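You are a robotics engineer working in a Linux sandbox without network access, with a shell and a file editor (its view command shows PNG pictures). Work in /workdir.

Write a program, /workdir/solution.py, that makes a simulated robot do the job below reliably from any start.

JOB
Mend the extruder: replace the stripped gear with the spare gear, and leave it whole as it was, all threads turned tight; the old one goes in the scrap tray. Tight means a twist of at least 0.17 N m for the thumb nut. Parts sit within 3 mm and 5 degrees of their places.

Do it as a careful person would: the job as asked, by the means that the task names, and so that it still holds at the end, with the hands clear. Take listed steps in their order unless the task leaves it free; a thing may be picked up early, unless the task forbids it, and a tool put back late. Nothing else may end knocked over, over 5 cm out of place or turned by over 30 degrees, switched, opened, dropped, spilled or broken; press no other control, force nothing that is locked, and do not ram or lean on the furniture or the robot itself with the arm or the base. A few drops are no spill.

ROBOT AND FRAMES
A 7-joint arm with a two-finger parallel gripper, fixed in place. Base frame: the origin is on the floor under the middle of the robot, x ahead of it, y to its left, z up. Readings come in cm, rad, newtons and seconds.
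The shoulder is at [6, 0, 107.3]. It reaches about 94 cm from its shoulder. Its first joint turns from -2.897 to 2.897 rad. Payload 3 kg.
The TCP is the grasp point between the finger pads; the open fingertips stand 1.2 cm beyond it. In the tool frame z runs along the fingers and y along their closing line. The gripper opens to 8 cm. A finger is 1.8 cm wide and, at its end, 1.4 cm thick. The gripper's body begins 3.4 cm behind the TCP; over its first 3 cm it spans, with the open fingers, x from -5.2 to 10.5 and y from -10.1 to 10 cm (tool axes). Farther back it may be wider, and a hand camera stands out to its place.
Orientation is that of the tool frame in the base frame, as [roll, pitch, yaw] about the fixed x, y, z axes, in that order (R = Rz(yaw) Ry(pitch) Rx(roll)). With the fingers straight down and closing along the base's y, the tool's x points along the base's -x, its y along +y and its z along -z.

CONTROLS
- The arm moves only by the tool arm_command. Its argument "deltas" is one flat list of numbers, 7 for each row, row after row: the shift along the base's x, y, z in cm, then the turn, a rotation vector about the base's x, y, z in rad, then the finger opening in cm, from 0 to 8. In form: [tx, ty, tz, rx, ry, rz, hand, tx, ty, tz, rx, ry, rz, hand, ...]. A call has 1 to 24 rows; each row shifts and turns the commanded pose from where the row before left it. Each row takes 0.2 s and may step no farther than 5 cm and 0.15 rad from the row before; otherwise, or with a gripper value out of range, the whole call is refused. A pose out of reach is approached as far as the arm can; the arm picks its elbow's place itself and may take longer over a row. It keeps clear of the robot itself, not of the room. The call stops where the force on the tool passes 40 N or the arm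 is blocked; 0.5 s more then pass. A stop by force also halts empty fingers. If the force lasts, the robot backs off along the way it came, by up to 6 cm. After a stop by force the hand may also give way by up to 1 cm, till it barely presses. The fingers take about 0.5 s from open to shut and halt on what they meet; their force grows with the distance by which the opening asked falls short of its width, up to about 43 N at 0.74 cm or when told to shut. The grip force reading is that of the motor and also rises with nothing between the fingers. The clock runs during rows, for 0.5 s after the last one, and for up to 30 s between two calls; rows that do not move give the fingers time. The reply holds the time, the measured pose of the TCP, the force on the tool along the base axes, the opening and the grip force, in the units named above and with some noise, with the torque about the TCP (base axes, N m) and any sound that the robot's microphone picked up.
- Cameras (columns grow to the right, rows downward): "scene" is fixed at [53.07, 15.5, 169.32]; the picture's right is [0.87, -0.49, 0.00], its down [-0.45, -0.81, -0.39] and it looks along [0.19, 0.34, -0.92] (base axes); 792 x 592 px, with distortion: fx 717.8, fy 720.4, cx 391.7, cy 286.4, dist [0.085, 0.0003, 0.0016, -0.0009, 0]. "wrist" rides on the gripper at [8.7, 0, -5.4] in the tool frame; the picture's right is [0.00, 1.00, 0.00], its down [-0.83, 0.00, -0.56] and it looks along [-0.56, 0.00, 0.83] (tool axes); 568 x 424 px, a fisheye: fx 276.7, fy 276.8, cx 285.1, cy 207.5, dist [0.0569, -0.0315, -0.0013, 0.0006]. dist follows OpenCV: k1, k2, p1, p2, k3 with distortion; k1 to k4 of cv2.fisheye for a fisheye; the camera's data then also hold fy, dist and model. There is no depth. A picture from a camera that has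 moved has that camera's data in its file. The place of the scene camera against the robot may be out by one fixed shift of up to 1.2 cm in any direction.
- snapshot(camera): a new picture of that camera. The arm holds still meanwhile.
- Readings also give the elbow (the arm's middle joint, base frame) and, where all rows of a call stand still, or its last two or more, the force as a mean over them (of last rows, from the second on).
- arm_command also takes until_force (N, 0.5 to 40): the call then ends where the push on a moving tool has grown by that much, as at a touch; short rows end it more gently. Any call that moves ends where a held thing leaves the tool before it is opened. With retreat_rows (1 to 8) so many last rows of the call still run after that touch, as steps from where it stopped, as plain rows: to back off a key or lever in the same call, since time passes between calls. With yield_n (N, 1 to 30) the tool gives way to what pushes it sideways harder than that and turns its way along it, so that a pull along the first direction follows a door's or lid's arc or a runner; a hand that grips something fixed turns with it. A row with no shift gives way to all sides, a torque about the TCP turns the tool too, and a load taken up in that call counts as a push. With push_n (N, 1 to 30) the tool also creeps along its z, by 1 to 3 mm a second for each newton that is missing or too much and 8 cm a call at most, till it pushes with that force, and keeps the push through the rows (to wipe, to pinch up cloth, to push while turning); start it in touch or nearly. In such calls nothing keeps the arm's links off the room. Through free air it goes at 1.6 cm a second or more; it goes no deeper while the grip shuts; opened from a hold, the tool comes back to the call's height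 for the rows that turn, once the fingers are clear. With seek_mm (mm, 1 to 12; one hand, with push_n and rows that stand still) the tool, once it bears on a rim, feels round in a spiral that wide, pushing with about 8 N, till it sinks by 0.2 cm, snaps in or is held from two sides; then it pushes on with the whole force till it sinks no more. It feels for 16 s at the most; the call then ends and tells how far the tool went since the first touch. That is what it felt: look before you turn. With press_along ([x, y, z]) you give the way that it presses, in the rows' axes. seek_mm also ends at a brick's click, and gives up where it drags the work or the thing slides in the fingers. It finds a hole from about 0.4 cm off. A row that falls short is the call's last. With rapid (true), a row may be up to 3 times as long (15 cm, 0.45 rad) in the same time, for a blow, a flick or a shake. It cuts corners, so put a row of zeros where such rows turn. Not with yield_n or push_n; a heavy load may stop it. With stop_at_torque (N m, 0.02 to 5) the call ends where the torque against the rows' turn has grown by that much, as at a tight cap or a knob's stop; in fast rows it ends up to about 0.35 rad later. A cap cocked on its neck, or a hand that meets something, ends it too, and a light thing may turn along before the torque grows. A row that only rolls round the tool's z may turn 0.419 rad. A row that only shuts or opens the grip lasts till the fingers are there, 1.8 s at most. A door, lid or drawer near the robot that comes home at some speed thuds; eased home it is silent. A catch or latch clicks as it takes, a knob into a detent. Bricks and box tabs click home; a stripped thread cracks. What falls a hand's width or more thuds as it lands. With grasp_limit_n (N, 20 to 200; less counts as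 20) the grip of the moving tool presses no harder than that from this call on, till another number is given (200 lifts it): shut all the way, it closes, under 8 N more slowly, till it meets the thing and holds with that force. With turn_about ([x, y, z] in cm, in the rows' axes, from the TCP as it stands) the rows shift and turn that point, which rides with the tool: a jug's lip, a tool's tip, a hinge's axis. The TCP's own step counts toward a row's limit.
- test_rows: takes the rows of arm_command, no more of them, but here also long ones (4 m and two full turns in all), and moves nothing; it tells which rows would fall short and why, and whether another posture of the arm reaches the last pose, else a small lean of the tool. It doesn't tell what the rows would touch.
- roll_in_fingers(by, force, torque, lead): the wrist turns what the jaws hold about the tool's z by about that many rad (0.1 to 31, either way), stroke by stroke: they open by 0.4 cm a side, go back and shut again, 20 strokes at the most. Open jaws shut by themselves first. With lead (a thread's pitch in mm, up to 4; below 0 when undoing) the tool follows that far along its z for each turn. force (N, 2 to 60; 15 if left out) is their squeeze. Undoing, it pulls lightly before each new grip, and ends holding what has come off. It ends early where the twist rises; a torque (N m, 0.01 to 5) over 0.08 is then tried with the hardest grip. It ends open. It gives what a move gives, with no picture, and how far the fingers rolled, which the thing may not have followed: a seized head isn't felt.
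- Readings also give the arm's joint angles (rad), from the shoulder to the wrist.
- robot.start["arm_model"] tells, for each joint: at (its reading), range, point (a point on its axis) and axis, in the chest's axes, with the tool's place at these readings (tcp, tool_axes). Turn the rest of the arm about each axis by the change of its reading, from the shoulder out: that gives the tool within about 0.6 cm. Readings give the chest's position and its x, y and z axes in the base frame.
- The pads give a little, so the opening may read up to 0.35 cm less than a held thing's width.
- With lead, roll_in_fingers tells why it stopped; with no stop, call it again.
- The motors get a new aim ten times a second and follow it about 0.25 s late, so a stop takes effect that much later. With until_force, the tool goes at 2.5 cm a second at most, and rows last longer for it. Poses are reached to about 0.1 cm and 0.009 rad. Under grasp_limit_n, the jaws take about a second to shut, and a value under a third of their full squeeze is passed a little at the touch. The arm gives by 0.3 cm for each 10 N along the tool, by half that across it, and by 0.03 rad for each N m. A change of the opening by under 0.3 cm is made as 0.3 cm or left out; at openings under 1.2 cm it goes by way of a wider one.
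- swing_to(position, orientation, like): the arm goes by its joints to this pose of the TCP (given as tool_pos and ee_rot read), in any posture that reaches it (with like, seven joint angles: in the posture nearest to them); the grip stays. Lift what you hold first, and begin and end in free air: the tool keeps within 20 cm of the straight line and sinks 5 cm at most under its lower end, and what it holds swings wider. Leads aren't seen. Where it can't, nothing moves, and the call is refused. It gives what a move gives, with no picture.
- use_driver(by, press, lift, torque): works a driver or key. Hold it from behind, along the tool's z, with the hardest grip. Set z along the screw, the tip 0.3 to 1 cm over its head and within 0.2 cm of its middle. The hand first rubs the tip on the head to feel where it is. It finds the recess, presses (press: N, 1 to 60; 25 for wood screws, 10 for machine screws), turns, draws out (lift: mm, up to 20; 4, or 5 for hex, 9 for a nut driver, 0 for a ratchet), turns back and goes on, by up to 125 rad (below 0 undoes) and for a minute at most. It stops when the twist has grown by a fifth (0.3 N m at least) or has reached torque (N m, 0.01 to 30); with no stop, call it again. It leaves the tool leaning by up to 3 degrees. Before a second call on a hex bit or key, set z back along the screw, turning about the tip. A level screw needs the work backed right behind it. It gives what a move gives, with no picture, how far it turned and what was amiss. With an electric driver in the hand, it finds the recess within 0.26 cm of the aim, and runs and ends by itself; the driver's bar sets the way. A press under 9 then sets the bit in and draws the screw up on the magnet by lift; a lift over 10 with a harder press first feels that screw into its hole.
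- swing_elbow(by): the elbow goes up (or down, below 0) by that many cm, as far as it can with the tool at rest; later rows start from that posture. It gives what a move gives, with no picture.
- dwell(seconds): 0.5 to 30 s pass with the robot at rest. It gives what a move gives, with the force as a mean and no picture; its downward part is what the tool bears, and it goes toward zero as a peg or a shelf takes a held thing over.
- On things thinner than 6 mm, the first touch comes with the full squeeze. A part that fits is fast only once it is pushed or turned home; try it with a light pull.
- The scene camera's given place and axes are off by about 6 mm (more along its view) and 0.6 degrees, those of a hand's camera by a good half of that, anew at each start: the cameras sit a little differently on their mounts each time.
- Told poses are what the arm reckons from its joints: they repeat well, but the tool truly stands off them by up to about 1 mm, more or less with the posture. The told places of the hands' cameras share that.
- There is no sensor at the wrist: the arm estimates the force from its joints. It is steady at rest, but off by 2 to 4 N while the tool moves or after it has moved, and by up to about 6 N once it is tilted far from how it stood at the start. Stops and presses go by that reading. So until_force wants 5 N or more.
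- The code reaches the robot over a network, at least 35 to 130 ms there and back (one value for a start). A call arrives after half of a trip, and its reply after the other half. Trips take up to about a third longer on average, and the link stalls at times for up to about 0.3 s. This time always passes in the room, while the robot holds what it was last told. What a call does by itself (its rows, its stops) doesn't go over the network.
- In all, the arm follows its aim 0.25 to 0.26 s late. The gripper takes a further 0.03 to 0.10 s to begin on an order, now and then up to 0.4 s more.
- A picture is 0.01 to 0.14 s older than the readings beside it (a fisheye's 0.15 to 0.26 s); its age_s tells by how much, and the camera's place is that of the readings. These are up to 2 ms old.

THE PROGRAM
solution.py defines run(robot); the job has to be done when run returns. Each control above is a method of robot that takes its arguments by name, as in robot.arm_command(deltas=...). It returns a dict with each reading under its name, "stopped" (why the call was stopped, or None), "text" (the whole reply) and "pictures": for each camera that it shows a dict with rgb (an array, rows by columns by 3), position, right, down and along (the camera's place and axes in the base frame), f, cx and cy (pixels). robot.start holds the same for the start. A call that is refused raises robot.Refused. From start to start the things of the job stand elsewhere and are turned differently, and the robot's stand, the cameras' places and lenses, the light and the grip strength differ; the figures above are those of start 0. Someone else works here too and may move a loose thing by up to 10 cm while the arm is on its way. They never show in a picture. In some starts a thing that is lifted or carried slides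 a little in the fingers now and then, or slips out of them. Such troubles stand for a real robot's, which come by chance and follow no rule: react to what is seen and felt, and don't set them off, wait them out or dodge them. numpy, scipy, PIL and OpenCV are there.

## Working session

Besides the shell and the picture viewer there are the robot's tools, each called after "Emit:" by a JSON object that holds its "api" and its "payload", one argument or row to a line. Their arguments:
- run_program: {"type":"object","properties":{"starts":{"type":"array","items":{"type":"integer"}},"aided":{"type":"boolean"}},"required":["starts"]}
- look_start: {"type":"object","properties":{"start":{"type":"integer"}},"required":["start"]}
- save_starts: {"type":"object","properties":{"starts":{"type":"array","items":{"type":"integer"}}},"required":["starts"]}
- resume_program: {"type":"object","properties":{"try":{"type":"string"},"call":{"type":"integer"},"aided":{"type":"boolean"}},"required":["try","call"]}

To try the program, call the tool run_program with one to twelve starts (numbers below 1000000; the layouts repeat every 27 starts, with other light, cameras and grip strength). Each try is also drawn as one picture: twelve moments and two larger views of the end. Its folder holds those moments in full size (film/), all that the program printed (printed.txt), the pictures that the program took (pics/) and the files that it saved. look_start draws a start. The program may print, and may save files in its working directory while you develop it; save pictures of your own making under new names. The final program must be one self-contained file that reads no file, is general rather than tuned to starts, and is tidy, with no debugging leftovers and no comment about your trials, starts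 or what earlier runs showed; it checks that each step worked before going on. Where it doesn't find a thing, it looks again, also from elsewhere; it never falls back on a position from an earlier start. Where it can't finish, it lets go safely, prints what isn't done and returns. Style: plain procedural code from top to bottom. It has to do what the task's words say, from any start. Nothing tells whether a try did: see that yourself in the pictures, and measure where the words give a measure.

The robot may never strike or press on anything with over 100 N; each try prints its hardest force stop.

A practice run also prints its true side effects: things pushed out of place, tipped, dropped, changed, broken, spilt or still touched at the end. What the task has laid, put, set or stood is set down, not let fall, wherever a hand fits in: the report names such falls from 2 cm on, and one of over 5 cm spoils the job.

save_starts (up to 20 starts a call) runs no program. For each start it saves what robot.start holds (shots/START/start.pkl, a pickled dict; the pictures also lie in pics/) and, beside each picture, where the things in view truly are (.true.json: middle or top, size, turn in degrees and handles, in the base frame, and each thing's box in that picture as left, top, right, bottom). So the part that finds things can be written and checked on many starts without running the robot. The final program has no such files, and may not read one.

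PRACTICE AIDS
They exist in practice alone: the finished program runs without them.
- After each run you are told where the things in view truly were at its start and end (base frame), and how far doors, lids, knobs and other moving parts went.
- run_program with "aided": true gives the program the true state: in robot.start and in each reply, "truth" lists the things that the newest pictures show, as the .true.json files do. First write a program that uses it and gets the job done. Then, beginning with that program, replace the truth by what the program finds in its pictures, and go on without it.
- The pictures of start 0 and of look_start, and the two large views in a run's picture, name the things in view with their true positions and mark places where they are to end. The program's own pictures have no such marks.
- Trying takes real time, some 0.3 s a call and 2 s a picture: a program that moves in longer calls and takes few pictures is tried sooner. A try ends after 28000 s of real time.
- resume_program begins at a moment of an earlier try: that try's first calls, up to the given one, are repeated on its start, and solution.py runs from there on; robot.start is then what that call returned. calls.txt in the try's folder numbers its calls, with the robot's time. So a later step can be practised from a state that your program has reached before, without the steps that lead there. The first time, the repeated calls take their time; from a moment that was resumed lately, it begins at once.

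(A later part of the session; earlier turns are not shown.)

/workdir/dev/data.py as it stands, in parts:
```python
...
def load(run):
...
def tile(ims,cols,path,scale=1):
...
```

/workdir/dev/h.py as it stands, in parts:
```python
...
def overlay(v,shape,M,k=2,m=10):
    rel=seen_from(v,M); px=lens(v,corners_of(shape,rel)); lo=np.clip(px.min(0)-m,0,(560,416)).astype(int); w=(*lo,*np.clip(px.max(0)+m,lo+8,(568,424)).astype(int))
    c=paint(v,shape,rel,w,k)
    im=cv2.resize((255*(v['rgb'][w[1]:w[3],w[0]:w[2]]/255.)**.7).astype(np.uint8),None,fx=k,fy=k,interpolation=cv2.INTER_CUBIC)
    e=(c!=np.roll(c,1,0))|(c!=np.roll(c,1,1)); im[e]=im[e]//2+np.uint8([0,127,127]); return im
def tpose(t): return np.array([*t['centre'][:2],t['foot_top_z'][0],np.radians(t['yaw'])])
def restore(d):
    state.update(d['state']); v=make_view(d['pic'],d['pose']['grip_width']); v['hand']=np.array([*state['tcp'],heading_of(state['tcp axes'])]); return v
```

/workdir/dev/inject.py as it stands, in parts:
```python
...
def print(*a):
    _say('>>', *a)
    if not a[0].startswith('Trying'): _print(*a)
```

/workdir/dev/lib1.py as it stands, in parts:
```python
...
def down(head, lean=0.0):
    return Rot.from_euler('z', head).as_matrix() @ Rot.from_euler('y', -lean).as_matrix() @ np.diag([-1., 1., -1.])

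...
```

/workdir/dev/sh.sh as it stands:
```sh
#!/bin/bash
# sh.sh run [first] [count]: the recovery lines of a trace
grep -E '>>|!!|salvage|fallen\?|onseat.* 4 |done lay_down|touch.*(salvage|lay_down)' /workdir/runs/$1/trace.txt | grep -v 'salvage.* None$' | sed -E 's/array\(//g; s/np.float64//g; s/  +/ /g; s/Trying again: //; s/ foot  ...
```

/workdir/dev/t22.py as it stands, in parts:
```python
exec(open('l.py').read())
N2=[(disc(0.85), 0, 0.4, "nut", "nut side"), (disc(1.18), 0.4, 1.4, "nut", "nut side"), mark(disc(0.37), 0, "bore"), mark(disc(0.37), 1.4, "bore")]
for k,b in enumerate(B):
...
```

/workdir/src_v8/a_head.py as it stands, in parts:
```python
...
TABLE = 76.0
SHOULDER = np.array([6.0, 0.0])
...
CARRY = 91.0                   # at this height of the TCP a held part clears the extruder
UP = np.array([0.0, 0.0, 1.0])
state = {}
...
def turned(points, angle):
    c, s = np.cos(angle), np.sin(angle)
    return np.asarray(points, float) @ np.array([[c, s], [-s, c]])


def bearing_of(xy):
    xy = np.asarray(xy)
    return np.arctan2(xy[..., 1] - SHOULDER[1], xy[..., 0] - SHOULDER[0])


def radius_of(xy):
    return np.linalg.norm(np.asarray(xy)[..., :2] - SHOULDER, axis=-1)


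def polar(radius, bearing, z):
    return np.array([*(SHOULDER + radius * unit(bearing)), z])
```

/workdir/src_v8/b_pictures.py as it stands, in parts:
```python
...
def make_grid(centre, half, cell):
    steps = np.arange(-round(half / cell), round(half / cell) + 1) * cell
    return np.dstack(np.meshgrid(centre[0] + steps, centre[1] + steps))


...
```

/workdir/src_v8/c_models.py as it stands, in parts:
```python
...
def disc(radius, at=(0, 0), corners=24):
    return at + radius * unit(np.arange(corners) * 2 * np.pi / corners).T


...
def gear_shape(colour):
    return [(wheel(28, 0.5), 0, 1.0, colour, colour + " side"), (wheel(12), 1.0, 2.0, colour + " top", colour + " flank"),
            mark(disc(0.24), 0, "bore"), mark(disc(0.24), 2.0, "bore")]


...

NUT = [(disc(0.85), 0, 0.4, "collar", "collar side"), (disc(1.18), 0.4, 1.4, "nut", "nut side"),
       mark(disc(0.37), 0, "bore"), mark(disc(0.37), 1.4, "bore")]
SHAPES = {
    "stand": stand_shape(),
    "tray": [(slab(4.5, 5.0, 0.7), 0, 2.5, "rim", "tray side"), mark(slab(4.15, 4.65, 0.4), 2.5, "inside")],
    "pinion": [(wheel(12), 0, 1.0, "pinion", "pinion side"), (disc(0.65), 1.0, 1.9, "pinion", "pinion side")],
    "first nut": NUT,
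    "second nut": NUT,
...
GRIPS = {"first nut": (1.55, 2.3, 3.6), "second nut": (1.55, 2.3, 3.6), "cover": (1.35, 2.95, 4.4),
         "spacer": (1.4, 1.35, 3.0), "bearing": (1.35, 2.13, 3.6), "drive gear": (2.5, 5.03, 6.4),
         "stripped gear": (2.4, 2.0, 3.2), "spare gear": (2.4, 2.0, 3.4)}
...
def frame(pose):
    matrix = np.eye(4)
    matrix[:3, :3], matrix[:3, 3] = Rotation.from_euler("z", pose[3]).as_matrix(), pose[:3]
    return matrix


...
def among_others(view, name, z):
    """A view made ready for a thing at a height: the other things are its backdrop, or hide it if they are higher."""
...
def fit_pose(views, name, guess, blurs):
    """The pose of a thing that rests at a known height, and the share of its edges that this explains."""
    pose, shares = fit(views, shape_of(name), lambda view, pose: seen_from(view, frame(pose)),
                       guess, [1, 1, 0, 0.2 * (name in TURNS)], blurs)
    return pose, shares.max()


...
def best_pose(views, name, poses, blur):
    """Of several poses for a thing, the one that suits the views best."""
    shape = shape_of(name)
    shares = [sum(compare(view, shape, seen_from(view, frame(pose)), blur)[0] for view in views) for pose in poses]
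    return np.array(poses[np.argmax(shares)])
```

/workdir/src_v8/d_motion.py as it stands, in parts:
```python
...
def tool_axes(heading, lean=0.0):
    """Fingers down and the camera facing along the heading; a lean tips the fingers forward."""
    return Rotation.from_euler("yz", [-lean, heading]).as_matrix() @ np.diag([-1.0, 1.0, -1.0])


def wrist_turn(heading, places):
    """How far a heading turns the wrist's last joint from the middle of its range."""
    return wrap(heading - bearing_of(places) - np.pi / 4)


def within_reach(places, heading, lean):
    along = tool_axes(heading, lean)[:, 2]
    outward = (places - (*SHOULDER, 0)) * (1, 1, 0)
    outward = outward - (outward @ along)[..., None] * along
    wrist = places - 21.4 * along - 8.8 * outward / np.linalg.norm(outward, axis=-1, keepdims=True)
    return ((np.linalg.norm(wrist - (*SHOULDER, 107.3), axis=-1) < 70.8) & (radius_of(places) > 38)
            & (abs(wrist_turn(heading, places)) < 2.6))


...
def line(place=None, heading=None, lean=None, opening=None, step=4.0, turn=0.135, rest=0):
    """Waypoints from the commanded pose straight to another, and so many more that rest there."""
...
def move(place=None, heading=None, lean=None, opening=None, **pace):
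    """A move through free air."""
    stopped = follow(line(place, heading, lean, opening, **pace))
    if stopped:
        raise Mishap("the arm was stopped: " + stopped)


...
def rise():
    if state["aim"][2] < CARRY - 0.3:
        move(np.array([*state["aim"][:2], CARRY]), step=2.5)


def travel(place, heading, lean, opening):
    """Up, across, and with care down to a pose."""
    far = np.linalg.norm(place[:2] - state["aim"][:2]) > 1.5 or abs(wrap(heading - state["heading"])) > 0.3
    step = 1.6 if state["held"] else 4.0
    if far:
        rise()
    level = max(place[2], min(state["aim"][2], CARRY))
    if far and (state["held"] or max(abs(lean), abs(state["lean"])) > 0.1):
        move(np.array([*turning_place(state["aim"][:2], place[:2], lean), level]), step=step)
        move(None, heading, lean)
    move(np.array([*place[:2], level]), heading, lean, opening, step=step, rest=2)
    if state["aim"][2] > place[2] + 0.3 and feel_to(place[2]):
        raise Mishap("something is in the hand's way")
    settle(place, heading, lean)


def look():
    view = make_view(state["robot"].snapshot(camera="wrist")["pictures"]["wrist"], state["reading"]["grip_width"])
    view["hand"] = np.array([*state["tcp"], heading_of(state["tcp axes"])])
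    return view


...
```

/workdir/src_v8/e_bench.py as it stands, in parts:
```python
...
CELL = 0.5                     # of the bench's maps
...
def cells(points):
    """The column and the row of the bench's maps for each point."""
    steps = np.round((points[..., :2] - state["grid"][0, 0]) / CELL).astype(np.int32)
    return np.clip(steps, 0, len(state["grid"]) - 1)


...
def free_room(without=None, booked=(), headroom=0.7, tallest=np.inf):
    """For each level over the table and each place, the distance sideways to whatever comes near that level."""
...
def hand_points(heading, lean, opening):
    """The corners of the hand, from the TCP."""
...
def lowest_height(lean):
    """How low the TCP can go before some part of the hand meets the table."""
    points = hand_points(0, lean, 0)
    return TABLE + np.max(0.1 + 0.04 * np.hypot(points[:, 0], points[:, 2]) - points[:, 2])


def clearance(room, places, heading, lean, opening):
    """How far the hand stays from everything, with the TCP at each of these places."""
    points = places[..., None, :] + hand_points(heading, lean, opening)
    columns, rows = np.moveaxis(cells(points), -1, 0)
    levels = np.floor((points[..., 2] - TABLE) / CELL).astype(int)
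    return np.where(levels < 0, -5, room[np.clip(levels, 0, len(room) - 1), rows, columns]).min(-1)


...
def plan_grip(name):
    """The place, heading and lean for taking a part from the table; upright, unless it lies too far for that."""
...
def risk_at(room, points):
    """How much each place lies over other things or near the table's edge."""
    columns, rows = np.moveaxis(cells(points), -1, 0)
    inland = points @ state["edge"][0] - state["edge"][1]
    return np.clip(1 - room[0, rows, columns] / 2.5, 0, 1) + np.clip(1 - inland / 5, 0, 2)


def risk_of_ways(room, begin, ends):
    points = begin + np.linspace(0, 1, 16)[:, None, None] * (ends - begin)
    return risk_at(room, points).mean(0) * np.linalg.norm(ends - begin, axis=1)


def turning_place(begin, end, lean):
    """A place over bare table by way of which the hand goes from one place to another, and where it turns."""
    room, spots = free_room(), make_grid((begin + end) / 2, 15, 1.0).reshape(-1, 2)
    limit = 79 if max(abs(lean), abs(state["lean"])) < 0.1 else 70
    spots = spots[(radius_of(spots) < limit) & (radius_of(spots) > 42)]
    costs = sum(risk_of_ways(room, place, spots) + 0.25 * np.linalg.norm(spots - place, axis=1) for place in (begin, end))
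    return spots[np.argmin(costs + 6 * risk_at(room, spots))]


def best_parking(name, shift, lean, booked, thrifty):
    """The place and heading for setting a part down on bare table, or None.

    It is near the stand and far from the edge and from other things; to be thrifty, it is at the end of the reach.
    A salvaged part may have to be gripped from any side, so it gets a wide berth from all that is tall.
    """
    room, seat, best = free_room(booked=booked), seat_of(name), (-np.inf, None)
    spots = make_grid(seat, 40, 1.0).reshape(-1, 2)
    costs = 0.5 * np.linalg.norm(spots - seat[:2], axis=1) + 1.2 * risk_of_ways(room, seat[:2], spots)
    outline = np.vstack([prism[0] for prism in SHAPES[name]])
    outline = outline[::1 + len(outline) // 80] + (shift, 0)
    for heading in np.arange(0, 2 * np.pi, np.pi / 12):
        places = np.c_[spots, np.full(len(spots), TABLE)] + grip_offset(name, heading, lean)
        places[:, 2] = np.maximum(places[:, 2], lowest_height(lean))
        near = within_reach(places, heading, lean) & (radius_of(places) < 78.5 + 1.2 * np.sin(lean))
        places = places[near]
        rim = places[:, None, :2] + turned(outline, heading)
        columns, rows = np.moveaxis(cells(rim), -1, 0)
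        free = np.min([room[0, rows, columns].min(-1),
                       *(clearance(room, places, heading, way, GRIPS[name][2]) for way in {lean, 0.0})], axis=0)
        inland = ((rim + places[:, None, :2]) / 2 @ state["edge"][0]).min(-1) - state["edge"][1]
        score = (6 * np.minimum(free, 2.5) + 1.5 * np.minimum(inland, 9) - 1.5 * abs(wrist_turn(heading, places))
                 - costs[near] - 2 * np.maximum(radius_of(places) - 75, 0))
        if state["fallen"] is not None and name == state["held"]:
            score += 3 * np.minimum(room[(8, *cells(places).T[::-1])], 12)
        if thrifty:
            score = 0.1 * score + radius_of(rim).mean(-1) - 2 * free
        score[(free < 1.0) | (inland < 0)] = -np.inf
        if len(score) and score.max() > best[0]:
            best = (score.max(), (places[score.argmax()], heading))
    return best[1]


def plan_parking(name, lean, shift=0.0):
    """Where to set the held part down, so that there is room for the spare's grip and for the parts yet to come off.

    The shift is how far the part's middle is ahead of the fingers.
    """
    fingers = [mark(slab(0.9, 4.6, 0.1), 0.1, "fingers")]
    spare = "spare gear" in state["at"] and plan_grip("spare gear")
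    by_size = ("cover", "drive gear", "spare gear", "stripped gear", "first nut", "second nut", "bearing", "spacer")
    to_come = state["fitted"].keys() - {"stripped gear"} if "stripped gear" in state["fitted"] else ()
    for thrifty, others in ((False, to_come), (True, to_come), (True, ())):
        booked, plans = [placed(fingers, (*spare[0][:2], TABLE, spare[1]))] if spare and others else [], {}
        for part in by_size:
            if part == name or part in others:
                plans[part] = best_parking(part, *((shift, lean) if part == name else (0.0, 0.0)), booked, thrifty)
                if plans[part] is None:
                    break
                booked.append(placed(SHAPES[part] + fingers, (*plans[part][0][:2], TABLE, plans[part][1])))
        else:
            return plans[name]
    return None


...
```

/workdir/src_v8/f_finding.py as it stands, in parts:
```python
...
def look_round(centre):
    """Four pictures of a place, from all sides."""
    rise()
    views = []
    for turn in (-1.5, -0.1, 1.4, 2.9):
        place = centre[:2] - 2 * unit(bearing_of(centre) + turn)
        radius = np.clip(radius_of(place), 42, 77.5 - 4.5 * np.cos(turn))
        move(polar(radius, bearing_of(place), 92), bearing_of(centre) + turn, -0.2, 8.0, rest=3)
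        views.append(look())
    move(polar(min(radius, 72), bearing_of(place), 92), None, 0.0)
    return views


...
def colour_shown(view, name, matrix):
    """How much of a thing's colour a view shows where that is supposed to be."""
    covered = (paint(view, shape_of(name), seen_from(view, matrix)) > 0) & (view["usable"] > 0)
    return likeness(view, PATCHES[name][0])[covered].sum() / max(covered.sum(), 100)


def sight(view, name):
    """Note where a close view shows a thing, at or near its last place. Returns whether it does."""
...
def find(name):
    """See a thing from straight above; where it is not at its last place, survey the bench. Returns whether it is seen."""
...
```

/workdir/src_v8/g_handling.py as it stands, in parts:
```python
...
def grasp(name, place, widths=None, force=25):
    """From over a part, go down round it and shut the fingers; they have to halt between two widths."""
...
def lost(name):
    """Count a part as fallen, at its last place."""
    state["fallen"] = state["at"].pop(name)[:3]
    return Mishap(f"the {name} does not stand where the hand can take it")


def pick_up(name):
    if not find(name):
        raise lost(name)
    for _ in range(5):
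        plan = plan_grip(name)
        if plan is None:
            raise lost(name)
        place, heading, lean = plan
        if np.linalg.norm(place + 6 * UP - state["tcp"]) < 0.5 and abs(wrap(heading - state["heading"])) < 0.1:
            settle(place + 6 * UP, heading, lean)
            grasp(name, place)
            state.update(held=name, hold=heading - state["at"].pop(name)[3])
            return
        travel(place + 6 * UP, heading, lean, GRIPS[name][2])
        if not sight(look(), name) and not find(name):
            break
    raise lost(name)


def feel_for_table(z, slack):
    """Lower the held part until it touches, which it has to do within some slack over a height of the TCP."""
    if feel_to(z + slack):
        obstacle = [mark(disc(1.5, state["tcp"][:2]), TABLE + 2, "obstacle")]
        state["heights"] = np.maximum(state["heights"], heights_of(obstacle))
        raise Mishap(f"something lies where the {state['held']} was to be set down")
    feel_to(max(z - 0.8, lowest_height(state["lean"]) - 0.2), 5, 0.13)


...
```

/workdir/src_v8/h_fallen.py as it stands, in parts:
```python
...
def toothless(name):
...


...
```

View /tmp/a.jpg

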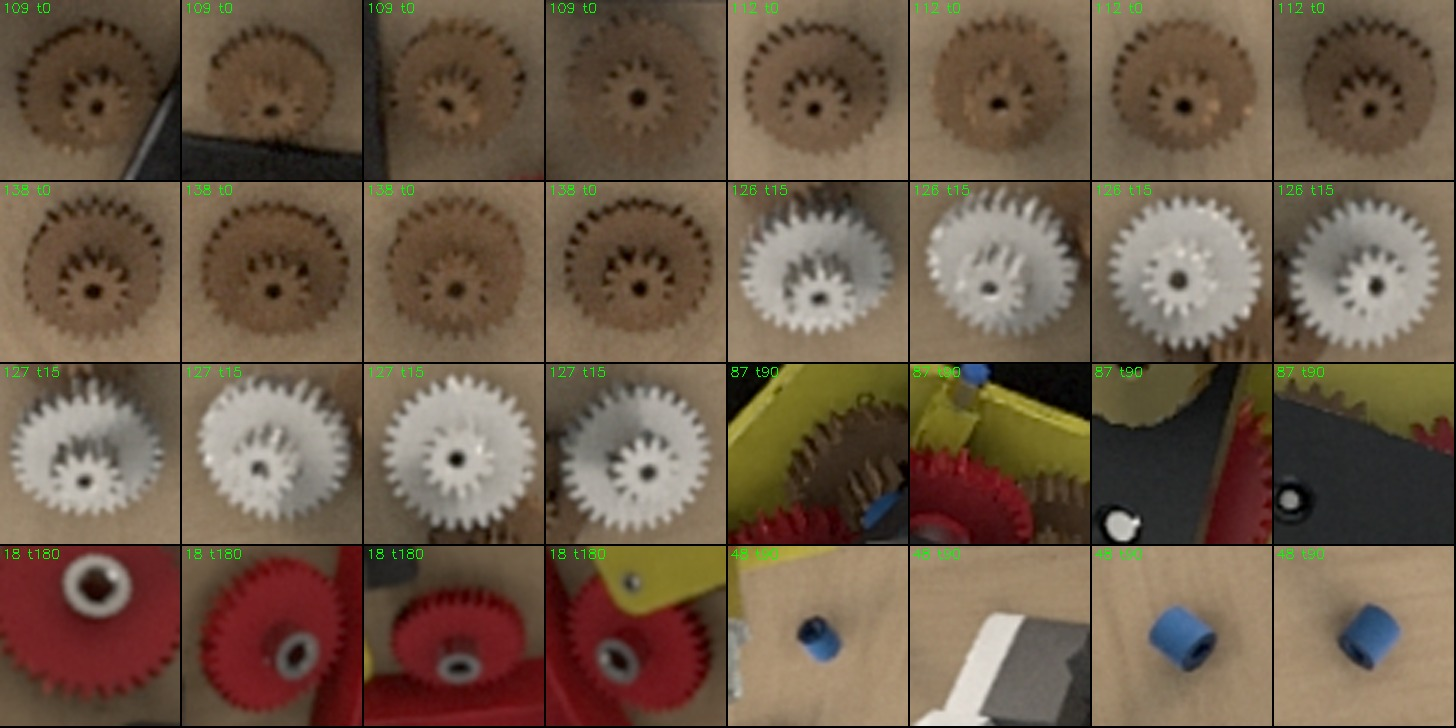

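```bash
cd /workdir && awk '$1>=536 && $1<=566' runs/026_start142/trace.txt | cut -c1-170; awk '$1>=675 && $1<=720' runs/026_start142/trace.txt | cut -c1-170; echo; awk '$1>=430 && $1<=452' runs/026_start144/trace.txt | cut -c1-170; echo; dev/sh.sh 026_start151 50 45 | cut -c1-150
```

```text
536 1092s fallen? spare gear [71.9 33.9 76.8  0. ] -> [71.9 33.7 76.5] tilt 1 share 0.89 TRUE [71.9, 33.6, 77.0] foot 76.0 tilt 0
536 1092s done retrieve spare gear  [70.31 32.25 92.04] 
540 1102s sight spare gear OK z 91 share 0.73 [71.84 33.65 76.    0.28] err [-0.03  0.07] yaw 25.3 tilt 0.0
545 1111s sight spare gear OK z 84 share 0.63 [71.86 33.67 76.    1.18] err [0.07 0.04] yaw -13.3 tilt 0.0
549 1116s sight spare gear OK z 84 share 0.64 [71.88 33.67 76.    2.3 ] err [0.06 0.03] yaw -38.9 tilt 0.0
555 1125s sight spare gear OK z 84 share 0.67 [71.86 33.66 76.    2.98] err [0.03 0.07] yaw -0.2 tilt 0.0
559 1129s sight spare gear OK z 84 share 0.68 [71.86 33.68 76.    3.43] err [0.05 0.06] yaw 25.5 tilt 0.0
565 1138s sight spare gear OK z 84 share 0.63 [71.87 33.68 76.    3.43] err [0.08 0.02] yaw 25.3 tilt 0.0
565 1138s >> Trying again: the spare gear does not stand where the hand can take it.
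675 1349s fallen? spare gear [71.9 35.5 76.8  0. ] -> [71.9 35.6 76.5] tilt 1 share 0.89 TRUE [71.9, 35.5, 77.0] foot 76.0 tilt 0
675 1349s done retrieve spare gear  [69.51 33.81 92.03] 
679 1359s sight spare gear OK z 91 share 0.67 [71.84 35.5  76.    0.19] err [-0.05  0.03] yaw -26.0 tilt 0.0
684 1366s sight spare gear OK z 84 share 0.65 [71.87 35.54 76.    0.64] err [-0.01  0.05] yaw -0.6 tilt 0.0
690 1376s done pick_up spare gear  [71.86 35.55 78.38] 
697 1388s sight stand OK z 91 share 0.67 [52.59 41.12 76.    5.79] err [ 0.02 -0.01] yaw -0.4 tilt 0.0
703 1401s touch put_on:spare gear/thread_on goal 83.30 [51.9  41.49 83.96] [1.0, -1.5, 2.6]
703 1401s done thread_on spare gear 0.0 [51.9  41.49 83.96] 
706 1403s onseat spare gear 1 0.04 share 0.51 TRUE [51.9, 41.5, 82.6] foot 81.6 tilt 0
706 1403s done put_on spare gear  [51.86 41.51 90.94] 
710 1410s sight drive gear OK z 91 share 0.65 [67.85 26.96 76.   -0.07] err [-0.07 -0.02] yaw 0.7 tilt 0.0
715 1417s sight drive gear OK z 84 share 0.54 [67.89 27.04 76.   -0.07] err [-0.01  0.04] yaw 0.4 tilt 0.0

430 844s fallen? spare gear [64.4 42.1 76.8  0. ] -> [64.5 42.2 76.5] tilt 1 share 0.92 TRUE [64.5, 42.2, 77.0] foot 76.0 tilt 0
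430 844s done retrieve spare gear  [64.73 41.71 92.01] 
434 855s sight spare gear OK z 91 share 0.75 [64.51 42.16 76.    0.1 ] err [-0.02 -0.04] yaw -0.1 tilt 0.0
439 863s sight spare gear OK z 84 share 0.71 [64.54 42.18 76.    1.22] err [-0.02 -0.04] yaw -25.9 tilt 0.0
445 872s done pick_up spare gear  [64.56 42.16 78.39] 
448 877s >> INJECT spare gear [  9.9 -21.6] z 86.8
448 877s >> Trying again: slip.

797 1459s salvage stripped gear 0.4 ([78.6, 11.9, 78.6]), [5.89, 0. , 3.4 , 1. ]))
816 1504s touch get_rid_of_stripped_gear/retrieve/lay_down/feel_for_table goal 77.77 [78.57 12. 78.5 ] [-1.2, 0.6, 0.6]
818 1506s done lay_down stripped gear [78.45 11.92 90.96] 
827 1523s fallen? stripped gear [78.5 12. 76.8 0. ] -> [78.5 12. 76.5] tilt 1 share 0.80 TRUE [78.5, 12.0, 77.0] tilt 0
881 1605s >> the stripped gear does not stand where the hand can take it.
891 1622s fallen? stripped gear [78.5 12. 76.8 0. ] -> [78.5 12. 76.5] tilt 1 share 0.78 TRUE [78.5, 12.0, 77.0] tilt 0
891 1622s salvage stripped gear 0.4 ([78.5, 12. , 78.5]), [1.44, 0. , 3.4 , 1. ]))
909 1662s touch get_rid_of_stripped_gear/retrieve/lay_down/feel_for_table goal 77.74 [78.47 11.93 78.53] [-0.5, 0.1, 0.7]
911 1665s done lay_down stripped gear [78.4 11.96 90.95] 
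920 1682s fallen? stripped gear [78.5 11.9 76.8 0. ] -> [78.5 12. 76.6] tilt 2 share 0.78 TRUE [78.5, 12.0, 77.0] tilt 0
974 1761s >> the stripped gear does not stand where the hand can take it.
984 1777s fallen? stripped gear [78.4 11.9 76.8 0. ] -> [78.5 12. 76.5] tilt 0 share 0.81 TRUE [78.5, 12.0, 77.0] tilt 0
984 1777s salvage stripped gear 0.4 ([78.5, 12. , 78.5]), [0.52, 0. , 3.4 , 1. ]))
1002 1819s touch get_rid_of_stripped_gear/retrieve/lay_down/feel_for_table goal 77.71 [78.48 11.97 78.51] [-1.1, 0.2, 0.8]
1004 1821s done lay_down stripped gear [78.43 11.96 90.92] 
1013 1838s fallen? stripped gear [78.5 11.9 76.8 0. ] -> [78.5 11.9 76.5] tilt 1 share 0.79 TRUE [78.5, 12.0, 77.0] tilt 0
1067 1916s >> the stripped gear does not stand where the hand can take it.
1067 1916s >> Going on, although the same step went wrong again and again.
1091 1951s !! put_on:spare gear/over_seat/travel/move None {'heard': 'thud'}
1092 1954s >> INJECT spare gear [ -9.6 -13.3] z 91.0
1092 1954s >> slip.
1103 1970s fallen? spare gear [44.8 31.6 76.8 0. ] -> [44.8 31.4 76.5] tilt 1 share 0.94 TRUE [44.8, 31.4, 77.0] tilt 0
1103 1970s salvage spare gear 0.4 ([44.5, 31.6, 78.7]), [ 2.62, -0.3 , 3.4 , 1. ]))
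1123 2012s touch retrieve/lay_down/feel_for_table goal 77.88 [42.4 29.31 78.67] [-0.5, -0.8, 0.9]
1125 2015s done lay_down spare gear [42.38 29.23 90.97] 
1134 2031s fallen? spare gear [42.5 28.9 76.8 0. ] -> [42.4 28.9 76.6] tilt 1 share 0.94 TRUE [42.4, 28.9, 77.0] tilt 0
1223 2176s !! put_on:bearing/over_seat/travel/move None {'heard': 'thud'}
1224 2179s >> INJECT bearing [ 4.8 -8.3] z 91.0
1224 2179s >> slip.
1236 2200s onseat bearing 4 None share 0.01 TRUE [59.9, 27.6, 76.4] tilt 0
1236 2200s fallen? bearing [60. 27.7 76.8 0. ] -> [60. 27.6 76.5] tilt 1 share 0.97 TRUE [59.9, 27.6, 76.4] tilt 0
1236 2200s salvage bearing 0.4 ([59.8, 27.2, 77.5]), [1.05, 0.3 , 3.6 , 1. ]))
1256 2245s touch retrieve/lay_down/feel_for_table goal 79.07 [79.02 10.87 79.5 ] [-1.6, -1.1, 0.9]
1256 2245s >> something lies where the bearing was to be set down.
1266 2267s !! retrieve/lay_down/set_grip stopped in row 1: the force on the tool passed its limit at 40 N (the readings are from after the stop);  {}
1267 2270s done lay_down bearing [72.98 22.82 90.94] 
1276 2286s fallen? bearing [73.3 23.1 76.8 0. ] -> [73.2 23.1 76.5] tilt 1 share 0.97 TRUE [73.2, 23.1, 76.4] tilt 0
1296 2320s !! put_on:bearing/over_seat/travel/move None {'heard': 'thud'}
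1297 2323s >> INJECT bearing [10.1 -1.7] z 91.0
1297 2323s >> slip.
1309 2344s onseat bearing 4 None share -0.32 TRUE [68.3, 31.1, 76.4] tilt 0
1309 2344s fallen? bearing [68.4 31. 76.8 0. ] -> [68.3 31.1 76.5] tilt 2 share 0.96 TRUE [68.3, 31.1, 76.4] tilt 0
1309 2344s salvage bearing 0.4 ([68.6, 30.4, 77.7]), [ 5.11, -0.75, 3.6 , 1. ]))
1311 2347s !! retrieve/salvage/travel/move None {'out of reach, approached as far as the arm can': 'row 24 (row 24: the arm is stretched; short by 0.2
1311 2353s >> the arm was stopped: out of reach, approached as far as the arm can.
```

```bash
cd /workdir/dev && cat calls.py; python3 calls.py 026_start151 1257 1268 2>&1 | cut -c1-220
```

```text
import sys,pickle,numpy as np
np.set_printoptions(precision=2,suppress=True,linewidth=220)
run,a,b=sys.argv[1],int(sys.argv[2]),int(sys.argv[3]); names=sys.argv[4:]
L=pickle.load(open(f'/workdir/runs/{run}/log.pkl','rb'))
last=None
for i in range(a,min(b+1,len(L))):
    t,r=L[i]
    c=r.get('call',('',{})); kw=dict(c[1]); d=np.array(kw.pop('deltas',[0]*7)).reshape(-1,7)
    s=f"{i} {r.get('time_s',0):.1f} {t.split('/')[-1]:10s} n{len(d)} d{d[:,:3].sum(0)} r{d[:,5].sum():.2f} o{d[-1,6]:.1f} "
    if 'tool_pos' in r: s+=f"p{np.array(r['tool_pos'])} yaw{r['ee_rot'][2]:.2f} F{np.array(r['ft_force'])} Tz{r['torque'][2]:.2f} g{r['grip_width']} {(r.get('stopped') or '')[:34]} {r.get('heard','')}"
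    for n in names:
        for q in r.get('truth',[]):
            if n in q['name'] and 'centre' in q: s+=f" | {q['name'][:6]} {q['centre']} y{q['yaw']} t{q.get('tilt')}"
    print(s)
1257 2250.2 feel_to    n23 d[ 0.   0.  11.5] r0.00 o0.0 p[78.93 10.89 90.95] yaw-2.62 F[-1.1 -0.2 -0.4] Tz-0.06 g2.11  
1258 2253.2 move       n7 d[-5.97  8.96  0.  ] r0.00 o0.0 p[72.98 19.79 90.99] yaw-2.62 F[-0.5 -0.8 -0.1] Tz-0.11 g2.11  
1259 2254.2 move       n2 d[0. 0. 0.] r0.26 o0.0 p[73.   19.83 90.99] yaw-2.36 F[-1.5 -1.7  0.2] Tz-0.17 g2.11  
1260 2255.5 move       n4 d[0.03 2.97 0.  ] r0.00 o0.0 p[73.07 22.78 90.95] yaw-2.36 F[-1.4 -0.4 -0.6] Tz-0.08 g2.11  
1261 2259.9 feel_to    n19 d[ 0.    0.   -9.43] r0.00 o0.0 p[73.09 22.76 81.57] yaw-2.36 F[-1.5 -0.8 -0.2] Tz-0.04 g2.11  
1262 2261.1 move       n3 d[0. 0. 0.] r0.00 o0.0 p[73.08 22.75 81.59] yaw-2.36 F[-1.6 -0.8 -0.2] Tz-0.04 g2.11  
1263 2262.2 move       n3 d[-0.07  0.09 -0.02] r0.00 o0.0 p[72.93 22.86 81.58] yaw-2.36 F[-1.5 -0.6 -0.1] Tz-0.01 g2.11  
1264 2263.8 feel_to    n5 d[ 0.   0.  -2.5] r0.00 o0.0 p[72.95 22.88 79.05] yaw-2.36 F[-1.  -0.5 -0.6] Tz-0.13 g2.11  
1265 2267.1 feel_to    n14 d[ 0.   0.  -1.7] r0.00 o0.0 p[73.01 22.88 77.49] yaw-2.36 F[-0.6 -0.7  3.5] Tz-0.13 g2.11  
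1266 2267.9 set_grip   n1 d[0. 0. 0.] r0.00 o4.1 p[73.02 22.91 77.44] yaw-2.36 F[-1.2 -0.3  0.2] Tz-0.17 g3.69 stopped in row 1: the force on the 
1267 2269.7 move       n6 d[ 0.    0.   13.56] r0.00 o4.1 p[72.98 22.82 90.94] yaw-2.36 F[-0.7 -0.3 -0.7] Tz-0.03 g4.11  
1268 2273.9 move       n18 d[-0.54  2.02  1.  ] r-1.95 o8.0 p[72.47 24.85 92.07] yaw1.97 F[-1.1  0.7  0.5] Tz-0.07 g8.01  
```

```bash
cd /workdir/dev && export OMP_NUM_THREADS=1 OPENBLAS_NUM_THREADS=1 && cat fk.py; python3 - <<'EOF'
import pickle,numpy as np,glob,re
np.set_printoptions(precision=1,suppress=True,linewidth=200)
L=pickle.load(open('/workdir/runs/026_start141/log.pkl','rb'))
for i in (692,693,694): r=L[i][1]; print(L[i][0],r['tool_pos'],r['ee_rot'],r['elbow'],r['joint angles'])
for t in L[0][1]['truth']: print({k:v for k,v in t.items() if k in('name','centre','size','yaw','foot_top_z','top')})
print(L[0][1]['arm_model'])
EOF
grep -h "leant" ../runs/0[12]*/trace.txt | cut -c1-150 | head
```

```text
import pickle, numpy as np
from scipy.spatial.transform import Rotation as R
np.set_printoptions(precision=1,suppress=True,linewidth=200)
M=pickle.load(open('/workdir/shots/110/start.pkl','rb'))['arm_model']
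def fk(q):
    P=np.array(M['point']+[M['tcp']],float); A=np.array(M['axis'],float); T=np.array(M['tool_axes'],float)
    for j in range(7):
        r=R.from_rotvec(A[j]*(q[j]-M['at'][j])); P[j+1:]=r.apply(P[j+1:]-P[j])+P[j]; A[j+1:]=r.apply(A[j+1:]) if j<6 else A[j+1:]
    return P+(0,0,107.3)
retrieve/lay_down/feel_for_table/feel_to [67.61, 35.58, 79.79] [3.14, -0.902, -1.311] [29.7, 22.19, 110.5] [0.78, 1.22, -0.105, 0.916, -0.682, 1.515, -0.887]
retrieve/lay_down/feel_for_table/feel_to [67.64, 35.64, 78.25] [-3.14, -0.901, -1.313] [29.81, 22.29, 109.11] [0.778, 1.264, -0.105, 0.876, -0.681, 1.51, -0.881]
retrieve/lay_down/set_grip [67.64, 35.64, 78.2] [-3.134, -0.899, -1.316] [29.79, 22.23, 109.31] [0.777, 1.257, -0.105, 0.888, -0.681, 1.503, -0.876]
{'name': 'extruder stand', 'centre': [51.7, 47.9, 81.5], 'size': [17.0, 10.0, 11.0], 'yaw': 9.0, 'foot_top_z': [76.0, 87.0]}
{'name': 'motor pinion', 'centre': [47.9, 47.3, 82.5], 'size': [2.1, 2.1, 1.9], 'yaw': 9.0, 'foot_top_z': [81.6, 83.5]}
{'name': 'spare gear', 'centre': [65.7, 39.7, 77.0], 'size': [4.5, 4.5, 2.0], 'yaw': -110.0, 'foot_top_z': [76.0, 78.0]}
{'name': 'drive gear', 'centre': [54.2, 48.3, 82.8], 'size': [5.1, 5.1, 2.5], 'yaw': 9.0, 'foot_top_z': [81.6, 84.1]}
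{'name': 'gear cover', 'centre': [51.7, 47.9, 85.5], 'size': [15.2, 3.0, 0.8], 'yaw': 9.0, 'foot_top_z': [85.1, 85.9]}
{'name': 'thumb nut', 'centre': [45.3, 46.9, 86.6], 'size': [2.4, 2.4, 1.4], 'yaw': 9.0, 'foot_top_z': [85.9, 87.3]}
{'name': 'thumb nut', 'centre': [58.0, 48.9, 86.6], 'size': [2.4, 2.4, 1.4], 'yaw': 9.0, 'foot_top_z': [85.9, 87.3]}
{'name': 'stripped gear', 'centre': [50.9, 47.8, 82.6], 'size': [4.5, 4.5, 2.0], 'yaw': 9.0, 'foot_top_z': [81.6, 83.6]}
{'name': 'scrap tray', 'top': [32.5, 59.4, 76.4], 'size': [8.2, 9.2], 'yaw': -45.0}
{'name': 'scrap tray', 'centre': [32.5, 59.4, 77.2], 'size': [9.0, 10.0, 2.5], 'yaw': -45.0, 'foot_top_z': [76.0, 78.5]}
{'name': 'orange filament spool', 'centre': [24.0, 73.5, 79.1], 'size': [19.0, 19.0, 6.2], 'yaw': -30.0, 'foot_top_z': [76.0, 82.2]}
{'name': 'tangled failed print', 'centre': [69.6, 47.1, 76.7], 'size': [3.4, 3.4, 1.5], 'yaw': -45.0, 'foot_top_z': [76.0, 77.5]}
{'at': [0.9697, -0.04276, 0.01361, 2.2246, 0.00052, 0.95976, 0.98279], 'range': [[-2.86234, 2.86234], [-1.72788, 1.72788], [-2.86234, 2.86234], [0.10472, 3.03687], [-2.86234, 2.86234], [-0.57596, 3.12414], [-3.64774, 2.07694]], 'point': [[6.0, 0.0, 0.0], [6.0, 0.0, 0.0], [5.23, -1.12, 31.57], [9.8, 5.74, 31.92], [29.87, 35.86, 16.65], [29.87, 35.86, 16.65], [34.75, 43.18, 5.95]], 'axis': [[0.0, 0.0, 1.0], [-0.8248, 0.5655, 0.0], [-0.0242, -0.0353, 0.9991], [-0.8323, 0.5543, -0.0006], [0.4543, 0.6816, -0.5736], [-0.8322, 0.5545, -0.0001], [0.0002, 0.0, -1.0]], 'slides': [False, False, False, False, False, False, False], 'tcp': [34.75, 43.18, -4.05], 'tool_axes': [[-1.0, -0.0001, -0.0002], [-0.0001, 1.0, 0.0], [0.0002, 0.0, -1.0]]}
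693 1367s !! retrieve/lay_down/feel_for_table/feel_to None {'the forearm leant on something, up to 14 N': ''}
694 1370s !! retrieve/lay_down/set_grip None {'the forearm leant on something, up to 14 N': ''}
695 1371s !! retrieve/lay_down/rise/move None {'the forearm leant on something, up to 7 N': ''}
```

```bash
cd /workdir && python3 - <<'EOF'
import re
def sub(f,a,b,n=1):
    s=open('src/'+f).read(); assert s.count(a)==n,(f,a,s.count(a)); open('src/'+f,'w').write(s.replace(a,b))
sub('c_models.py','(disc(0.85), 0, 0.4, "collar", "collar side")','(disc(0.85), 0, 0.4, "nut", "nut side")')
sub('d_motion.py','''def within_reach(places, heading, lean):
    along = tool_axes(heading, lean)[:, 2]
    outward = (places - (*SHOULDER, 0)) * (1, 1, 0)
    outward = outward - (outward @ along)[..., None] * along
    wrist = places - 21.4 * along - 8.8 * outward / np.linalg.norm(outward, axis=-1, keepdims=True)
    return ((np.linalg.norm(wrist - (*SHOULDER, 107.3), axis=-1) < 70.8) & (radius_of(places) > 38)
            & (abs(wrist_turn(heading, places)) < 2.6))
''','''def wrist_of(places, heading, lean):
    """Where the forearm ends, with the TCP at each of these places."""
    along = tool_axes(heading, lean)[:, 2]
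    outward = (places - (*SHOULDER, 0)) * (1, 1, 0)
    outward = outward - (outward @ along)[..., None] * along
    return places - 21.4 * along - 8.8 * outward / np.linalg.norm(outward, axis=-1, keepdims=True)


def overreach(places, heading, lean):
    """How much too short the arm is for each of these places."""
    return np.linalg.norm(wrist_of(places, heading, lean) - (*SHOULDER, 107.3), axis=-1) - 70.8


def within_reach(places, heading, lean):
    return (overreach(places, heading, lean) < 0) & (radius_of(places) > 38) & (abs(wrist_turn(heading, places)) < 2.6)
''')
sub('d_motion.py','''def travel(place, heading, lean, opening):''','''def straighten():
    """Get the empty hand up and a little back, with the fingers straight down."""
    rise()
    move(polar(min(radius_of(state["aim"]), 72), bearing_of(state["aim"]), state["aim"][2]), None, 0.0)


def travel(place, heading, lean, opening):''')
sub('d_motion.py','turning_place(state["aim"][:2], place[:2], lean)','turning_place(place[:2], heading, lean)')
sub('e_bench.py','''def clearance(room, places, heading, lean, opening):
    """How far the hand stays from everything, with the TCP at each of these places."""
    points = places[..., None, :] + hand_points(heading, lean, opening)
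    columns, rows = np.moveaxis(cells(points), -1, 0)
    levels = np.floor((points[..., 2] - TABLE) / CELL).astype(int)
    return np.where(levels < 0, -5, room[np.clip(levels, 0, len(room) - 1), rows, columns]).min(-1)
''','''def room_at(room, points):
    columns, rows = np.moveaxis(cells(points), -1, 0)
    levels = np.floor((points[..., 2] - TABLE) / CELL).astype(int)
    return np.where(levels < 0, -5, room[np.clip(levels, 0, len(room) - 1), rows, columns])


def clearance(room, places, heading, lean, opening):
    """How far the hand stays from everything, with the TCP at each of these places; leaning back, the forearm too."""
    free = room_at(room, places[..., None, :] + hand_points(heading, lean, opening)).min(-1)
    if lean < -0.4:
        wrist = wrist_of(places, heading, lean)
        for part in (0, 0.1, 0.2):
            free = np.minimum(free, room_at(room, wrist + part * ((*SHOULDER, 125) - wrist) - 7.5 * UP) - 5)
    return free
''')
sub('e_bench.py','''def turning_place(begin, end, lean):
    """A place over bare table by way of which the hand goes from one place to another, and where it turns."""
    room, spots = free_room(), make_grid((begin + end) / 2, 15, 1.0).reshape(-1, 2)
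    limit = 79 if max(abs(lean), abs(state["lean"])) < 0.1 else 70
    spots = spots[(radius_of(spots) < limit) & (radius_of(spots) > 42)]
    costs = sum(risk_of_ways(room, place, spots) + 0.25 * np.linalg.norm(spots - place, axis=1) for place in (begin, end))
    return spots[np.argmin(costs + 6 * risk_at(room, spots))]
''','''def turning_place(end, heading, lean):
    """A place over bare table by way of which the hand goes to another, and where it has the reach to turn."""
    room, begin = free_room(), state["aim"][:2]
    spots = make_grid((begin + end) / 2, 22, 1.0).reshape(-1, 2)
    spots = spots[radius_of(spots) > 42]
    turning = [(state["heading"], state["lean"])] + [waypoint[1:3] for waypoint in line(None, heading, lean, turn=0.3)]
    short = np.max([overreach(np.c_[spots, np.full(len(spots), CARRY)], *way) + 0.4 + abs(way[1]) for way in turning], axis=0)
    costs = sum(risk_of_ways(room, place, spots) + 0.25 * np.linalg.norm(spots - place, axis=1) for place in (begin, end))
    return spots[np.argmin(costs + 6 * risk_at(room, spots) + 1000 * np.maximum(short, 0))]
''')
sub('f_finding.py','''    move(polar(min(radius, 72), bearing_of(place), 92), None, 0.0)
''','''    straighten()
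''')
EOF
cd dev && export OMP_NUM_THREADS=1 OPENBLAS_NUM_THREADS=1 && cat > t23.py <<'EOF'
exec(open('h.py').read())
ims=[]
for run,lo,hi in (('026_start150',380,420),('026_start151',455,490)):
  for d in load(run):
    if not lo<d['i']<hi or 'pick_up' not in d['tag']: continue
    v=restore(d); n='stripped gear'; t=tpose(th(d,n)[0]); last=t+(.1,.1,0,0.3); out=[]
    V=among_others(v,n,78.)
    for sh in (gear_shape('brown'),toothless(n)):
        keep=SHAPES[n]; SHAPES[n]=sh
        p=fit_pose([V],n,last,(6,4,3.5))[0]; p1=p.copy()
        p=best_pose([V],n,[p+(0,0,0,a) for a in np.arange(0,np.pi/2,np.pi/60)],1.5)
        p,s=fit_pose([V],n,p,(2,2,1.2,1.2)); out+= [turned(p1[:2]-t[:2],-v['hand'][3]),turned(p[:2]-t[:2],-v['hand'][3]),round(s,2)]; ims.append(overlay(V,sh,frame(p),2))
        SHAPES[n]=keep
    p,s=fit_pose([V],n,t,(1.2,)); 
    print(d['i'],round(v['hand'][2]),*out,'true start',round(s,2),round(colour_shown(V,n,frame(t)),2))
tile(ims[:12],6,'/tmp/a.jpg')
EOF
python3 t23.py
```

```text
383 91 [-0.24 -0.08] [-0.32 -0.13] 0.5 [-0.15 -0.1 ] [-0.3 -0.1] 0.53 true start 0.23 0.7
388 84 [-0.27  0.03] [-0.29  0.01] 0.29 [-0.26  0.02] [-0.34  0.  ] 0.37 true start 0.12 0.75
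393 91 [-0.21 -0.11] [-0.33 -0.13] 0.52 [-0.09 -0.13] [-0.28 -0.12] 0.51 true start 0.25 0.71
398 84 [-0.26  0.04] [-0.29  0.03] 0.22 [-0.18  0.03] [-0.33  0.02] 0.34 true start 0.12 0.73
403 91 [-0.21 -0.08] [-0.28 -0.09] 0.47 [-0.1  -0.09] [-0.26 -0.1 ] 0.47 true start 0.26 0.71
408 84 [-0.27  0.03] [-0.28  0.02] 0.24 [-0.26  0.02] [-0.38  0.02] 0.35 true start 0.16 0.73
413 91 [-0.21 -0.06] [-0.3 -0.1] 0.41 [-0.1  -0.08] [-0.22 -0.08] 0.43 true start 0.25 0.7
418 84 [-0.26 -0.02] [-0.23 -0.05] 0.29 [-0.23 -0.01] [-0.29 -0.04] 0.35 true start 0.13 0.75
458 91 [-0.08 -0.05] [-0.03 -0.06] 0.51 [-0.04 -0.06] [-0.03 -0.05] 0.51 true start 0.47 0.67
463 84 [-0.16 -0.05] [-0.08 -0.05] 0.2 [-0.11 -0.05] [-0.03 -0.07] 0.16 true start 0.2 0.68
468 91 [-0.09 -0.05] [-0.05 -0.06] 0.5 [-0.03 -0.06] [-0.01 -0.07] 0.53 true start 0.46 0.69
473 84 [-0.12 -0.03] [-0.05 -0.05] 0.22 [-0.08 -0.04] [-0.05 -0.05] 0.19 true start 0.2 0.68
478 91 [-0.11 -0.03] [-0.06 -0.05] 0.45 [-0.06 -0.04] [-0.03 -0.05] 0.5 true start 0.44 0.69
483 84 [-0.1  -0.05] [-0.03 -0.05] 0.27 [-0.06 -0.06] [-0.03 -0.04] 0.2 true start 0.22 0.68
488 91 [-0.09 -0.02] [-0.07 -0.03] 0.48 [-0.05 -0.04] [-0.02 -0.03] 0.53 true start 0.48 0.71
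```

View /tmp/a.jpg

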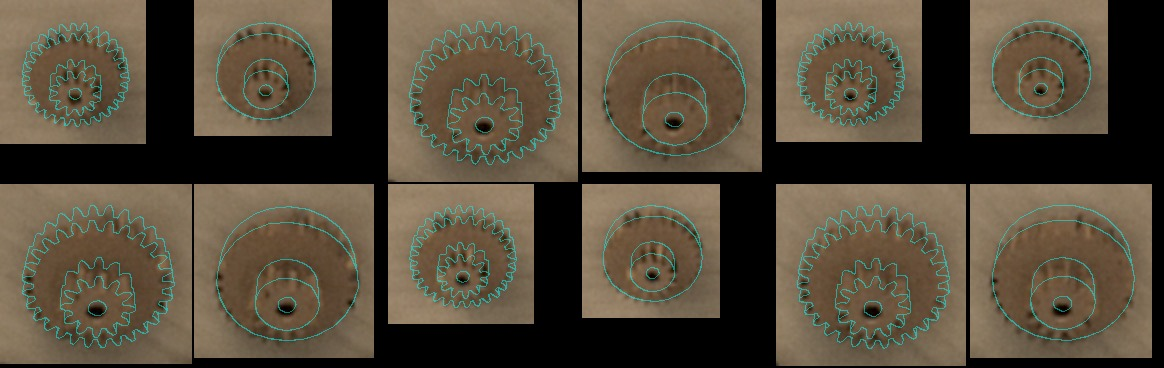

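```bash
cd /workdir && python3 - <<'EOF'
import re
def sub(f,a,b,n=1):
    s=open('src/'+f).read(); assert s.count(a)==n,(f,a,s.count(a)); open('src/'+f,'w').write(s.replace(a,b))
s=open('src/g_handling.py').read()
a=s[s.index('def pick_up(name):'):s.index('def feel_for_table')]
sub('g_handling.py',a,'''def pick_up(name):
    """Take a part from the table, once two looks in a row agree about its place."""
    seen, before = find(name), np.zeros(3)
    for _ in range(5):
        plan = seen and plan_grip(name)
        if not plan:
            break
        place, heading, lean = plan
        travel(place + 6 * UP, heading, lean, GRIPS[name][2])
        if np.linalg.norm(place - before) < 0.5:
            grasp(name, place)
            return state.update(held=name, hold=heading - state["at"].pop(name)[3])
        seen, before = sight(look(), name) or find(name), place
    raise lost(name)


''')
sub('g_handling.py','lowest_height(state["lean"]) - 0.2)','lowest_height(state["lean"]) - 0.1)')

sub('e_bench.py','''def best_parking(name, shift, lean, booked, thrifty):
    """The place and heading for setting a part down on bare table, or None.

    It is near the stand and far from the edge and from other things; to be thrifty, it is at the end of the reach.
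    A salvaged part may have to be gripped from any side, so it gets a wide berth from all that is tall.
    """''','''def best_parking(name, booked, thrifty, lean=0.0, shift=0.0, berth=0.0):
    """The place and heading for setting a part down on bare table, or None.

    It is near the stand and far from the edge and from other things; to be thrifty, it is at the end of the reach.
    The shift is how far the part's middle is ahead of the fingers; the berth, how far it should be from tall things.
    A cover that is held aslant is set down so that it can be gripped either way round.
    """''')
sub('e_bench.py','''        places = places[near]
        rim = places[:, None, :2] + turned(outline, heading)
        columns, rows = np.moveaxis(cells(rim), -1, 0)
        free = np.min([room[0, rows, columns].min(-1),
                       *(clearance(room, places, heading, way, GRIPS[name][2]) for way in {lean, 0.0})], axis=0)
''','''        grips = {(heading, lean), (heading, 0.0)}
        if name == "cover" and lean:
            grips.add((heading + np.pi, 0.0))
            near &= abs(wrist_turn(heading + np.pi, places)) < 2.4
        places = places[near]
        rim = places[:, None, :2] + turned(outline, heading)
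        columns, rows = np.moveaxis(cells(rim), -1, 0)
        free = np.min([room[0, rows, columns].min(-1), *(clearance(room, places, *grip, GRIPS[name][2]) for grip in grips)], axis=0)
''')
sub('e_bench.py','''                 - costs[near] - 2 * np.maximum(radius_of(places) - 75, 0))
        if state["fallen"] is not None and name == state["held"]:
            score += 3 * np.minimum(room[(8, *cells(places).T[::-1])], 12)
''','''                 + 3 * np.minimum(room_at(room, places * (1, 1, 0) + (TABLE + 4) * UP), berth)
                 - costs[near] - 2 * np.maximum(radius_of(places) - 75, 0))
''')
sub('e_bench.py','''def plan_parking(name, lean, shift=0.0):
    """Where to set the held part down, so that there is room for the spare's grip and for the parts yet to come off.

    The shift is how far the part's middle is ahead of the fingers.
    """''','''def plan_parking(name, *manner):
    """Where to set the held part down, so that there is room for the spare's grip and for the parts yet to come off."""''')
sub('e_bench.py','best_parking(part, *((shift, lean) if part == name else (0.0, 0.0)), booked, thrifty)','best_parking(part, booked, thrifty, *(manner if part == name else ()))')
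EOF
grep -n "room_at\|berth" src/e_bench.py
```

```text
109:def room_at(room, points):
117:    free = room_at(room, places[..., None, :] + hand_points(heading, lean, opening)).min(-1)
121:            free = np.minimum(free, room_at(room, wrist + part * ((*SHOULDER, 125) - wrist) - 7.5 * UP) - 5)
186:def best_parking(name, booked, thrifty, lean=0.0, shift=0.0, berth=0.0):
190:    The shift is how far the part's middle is ahead of the fingers; the berth, how far it should be from tall things.
212:                 + 3 * np.minimum(room_at(room, places * (1, 1, 0) + (TABLE + 4) * UP), berth)
```

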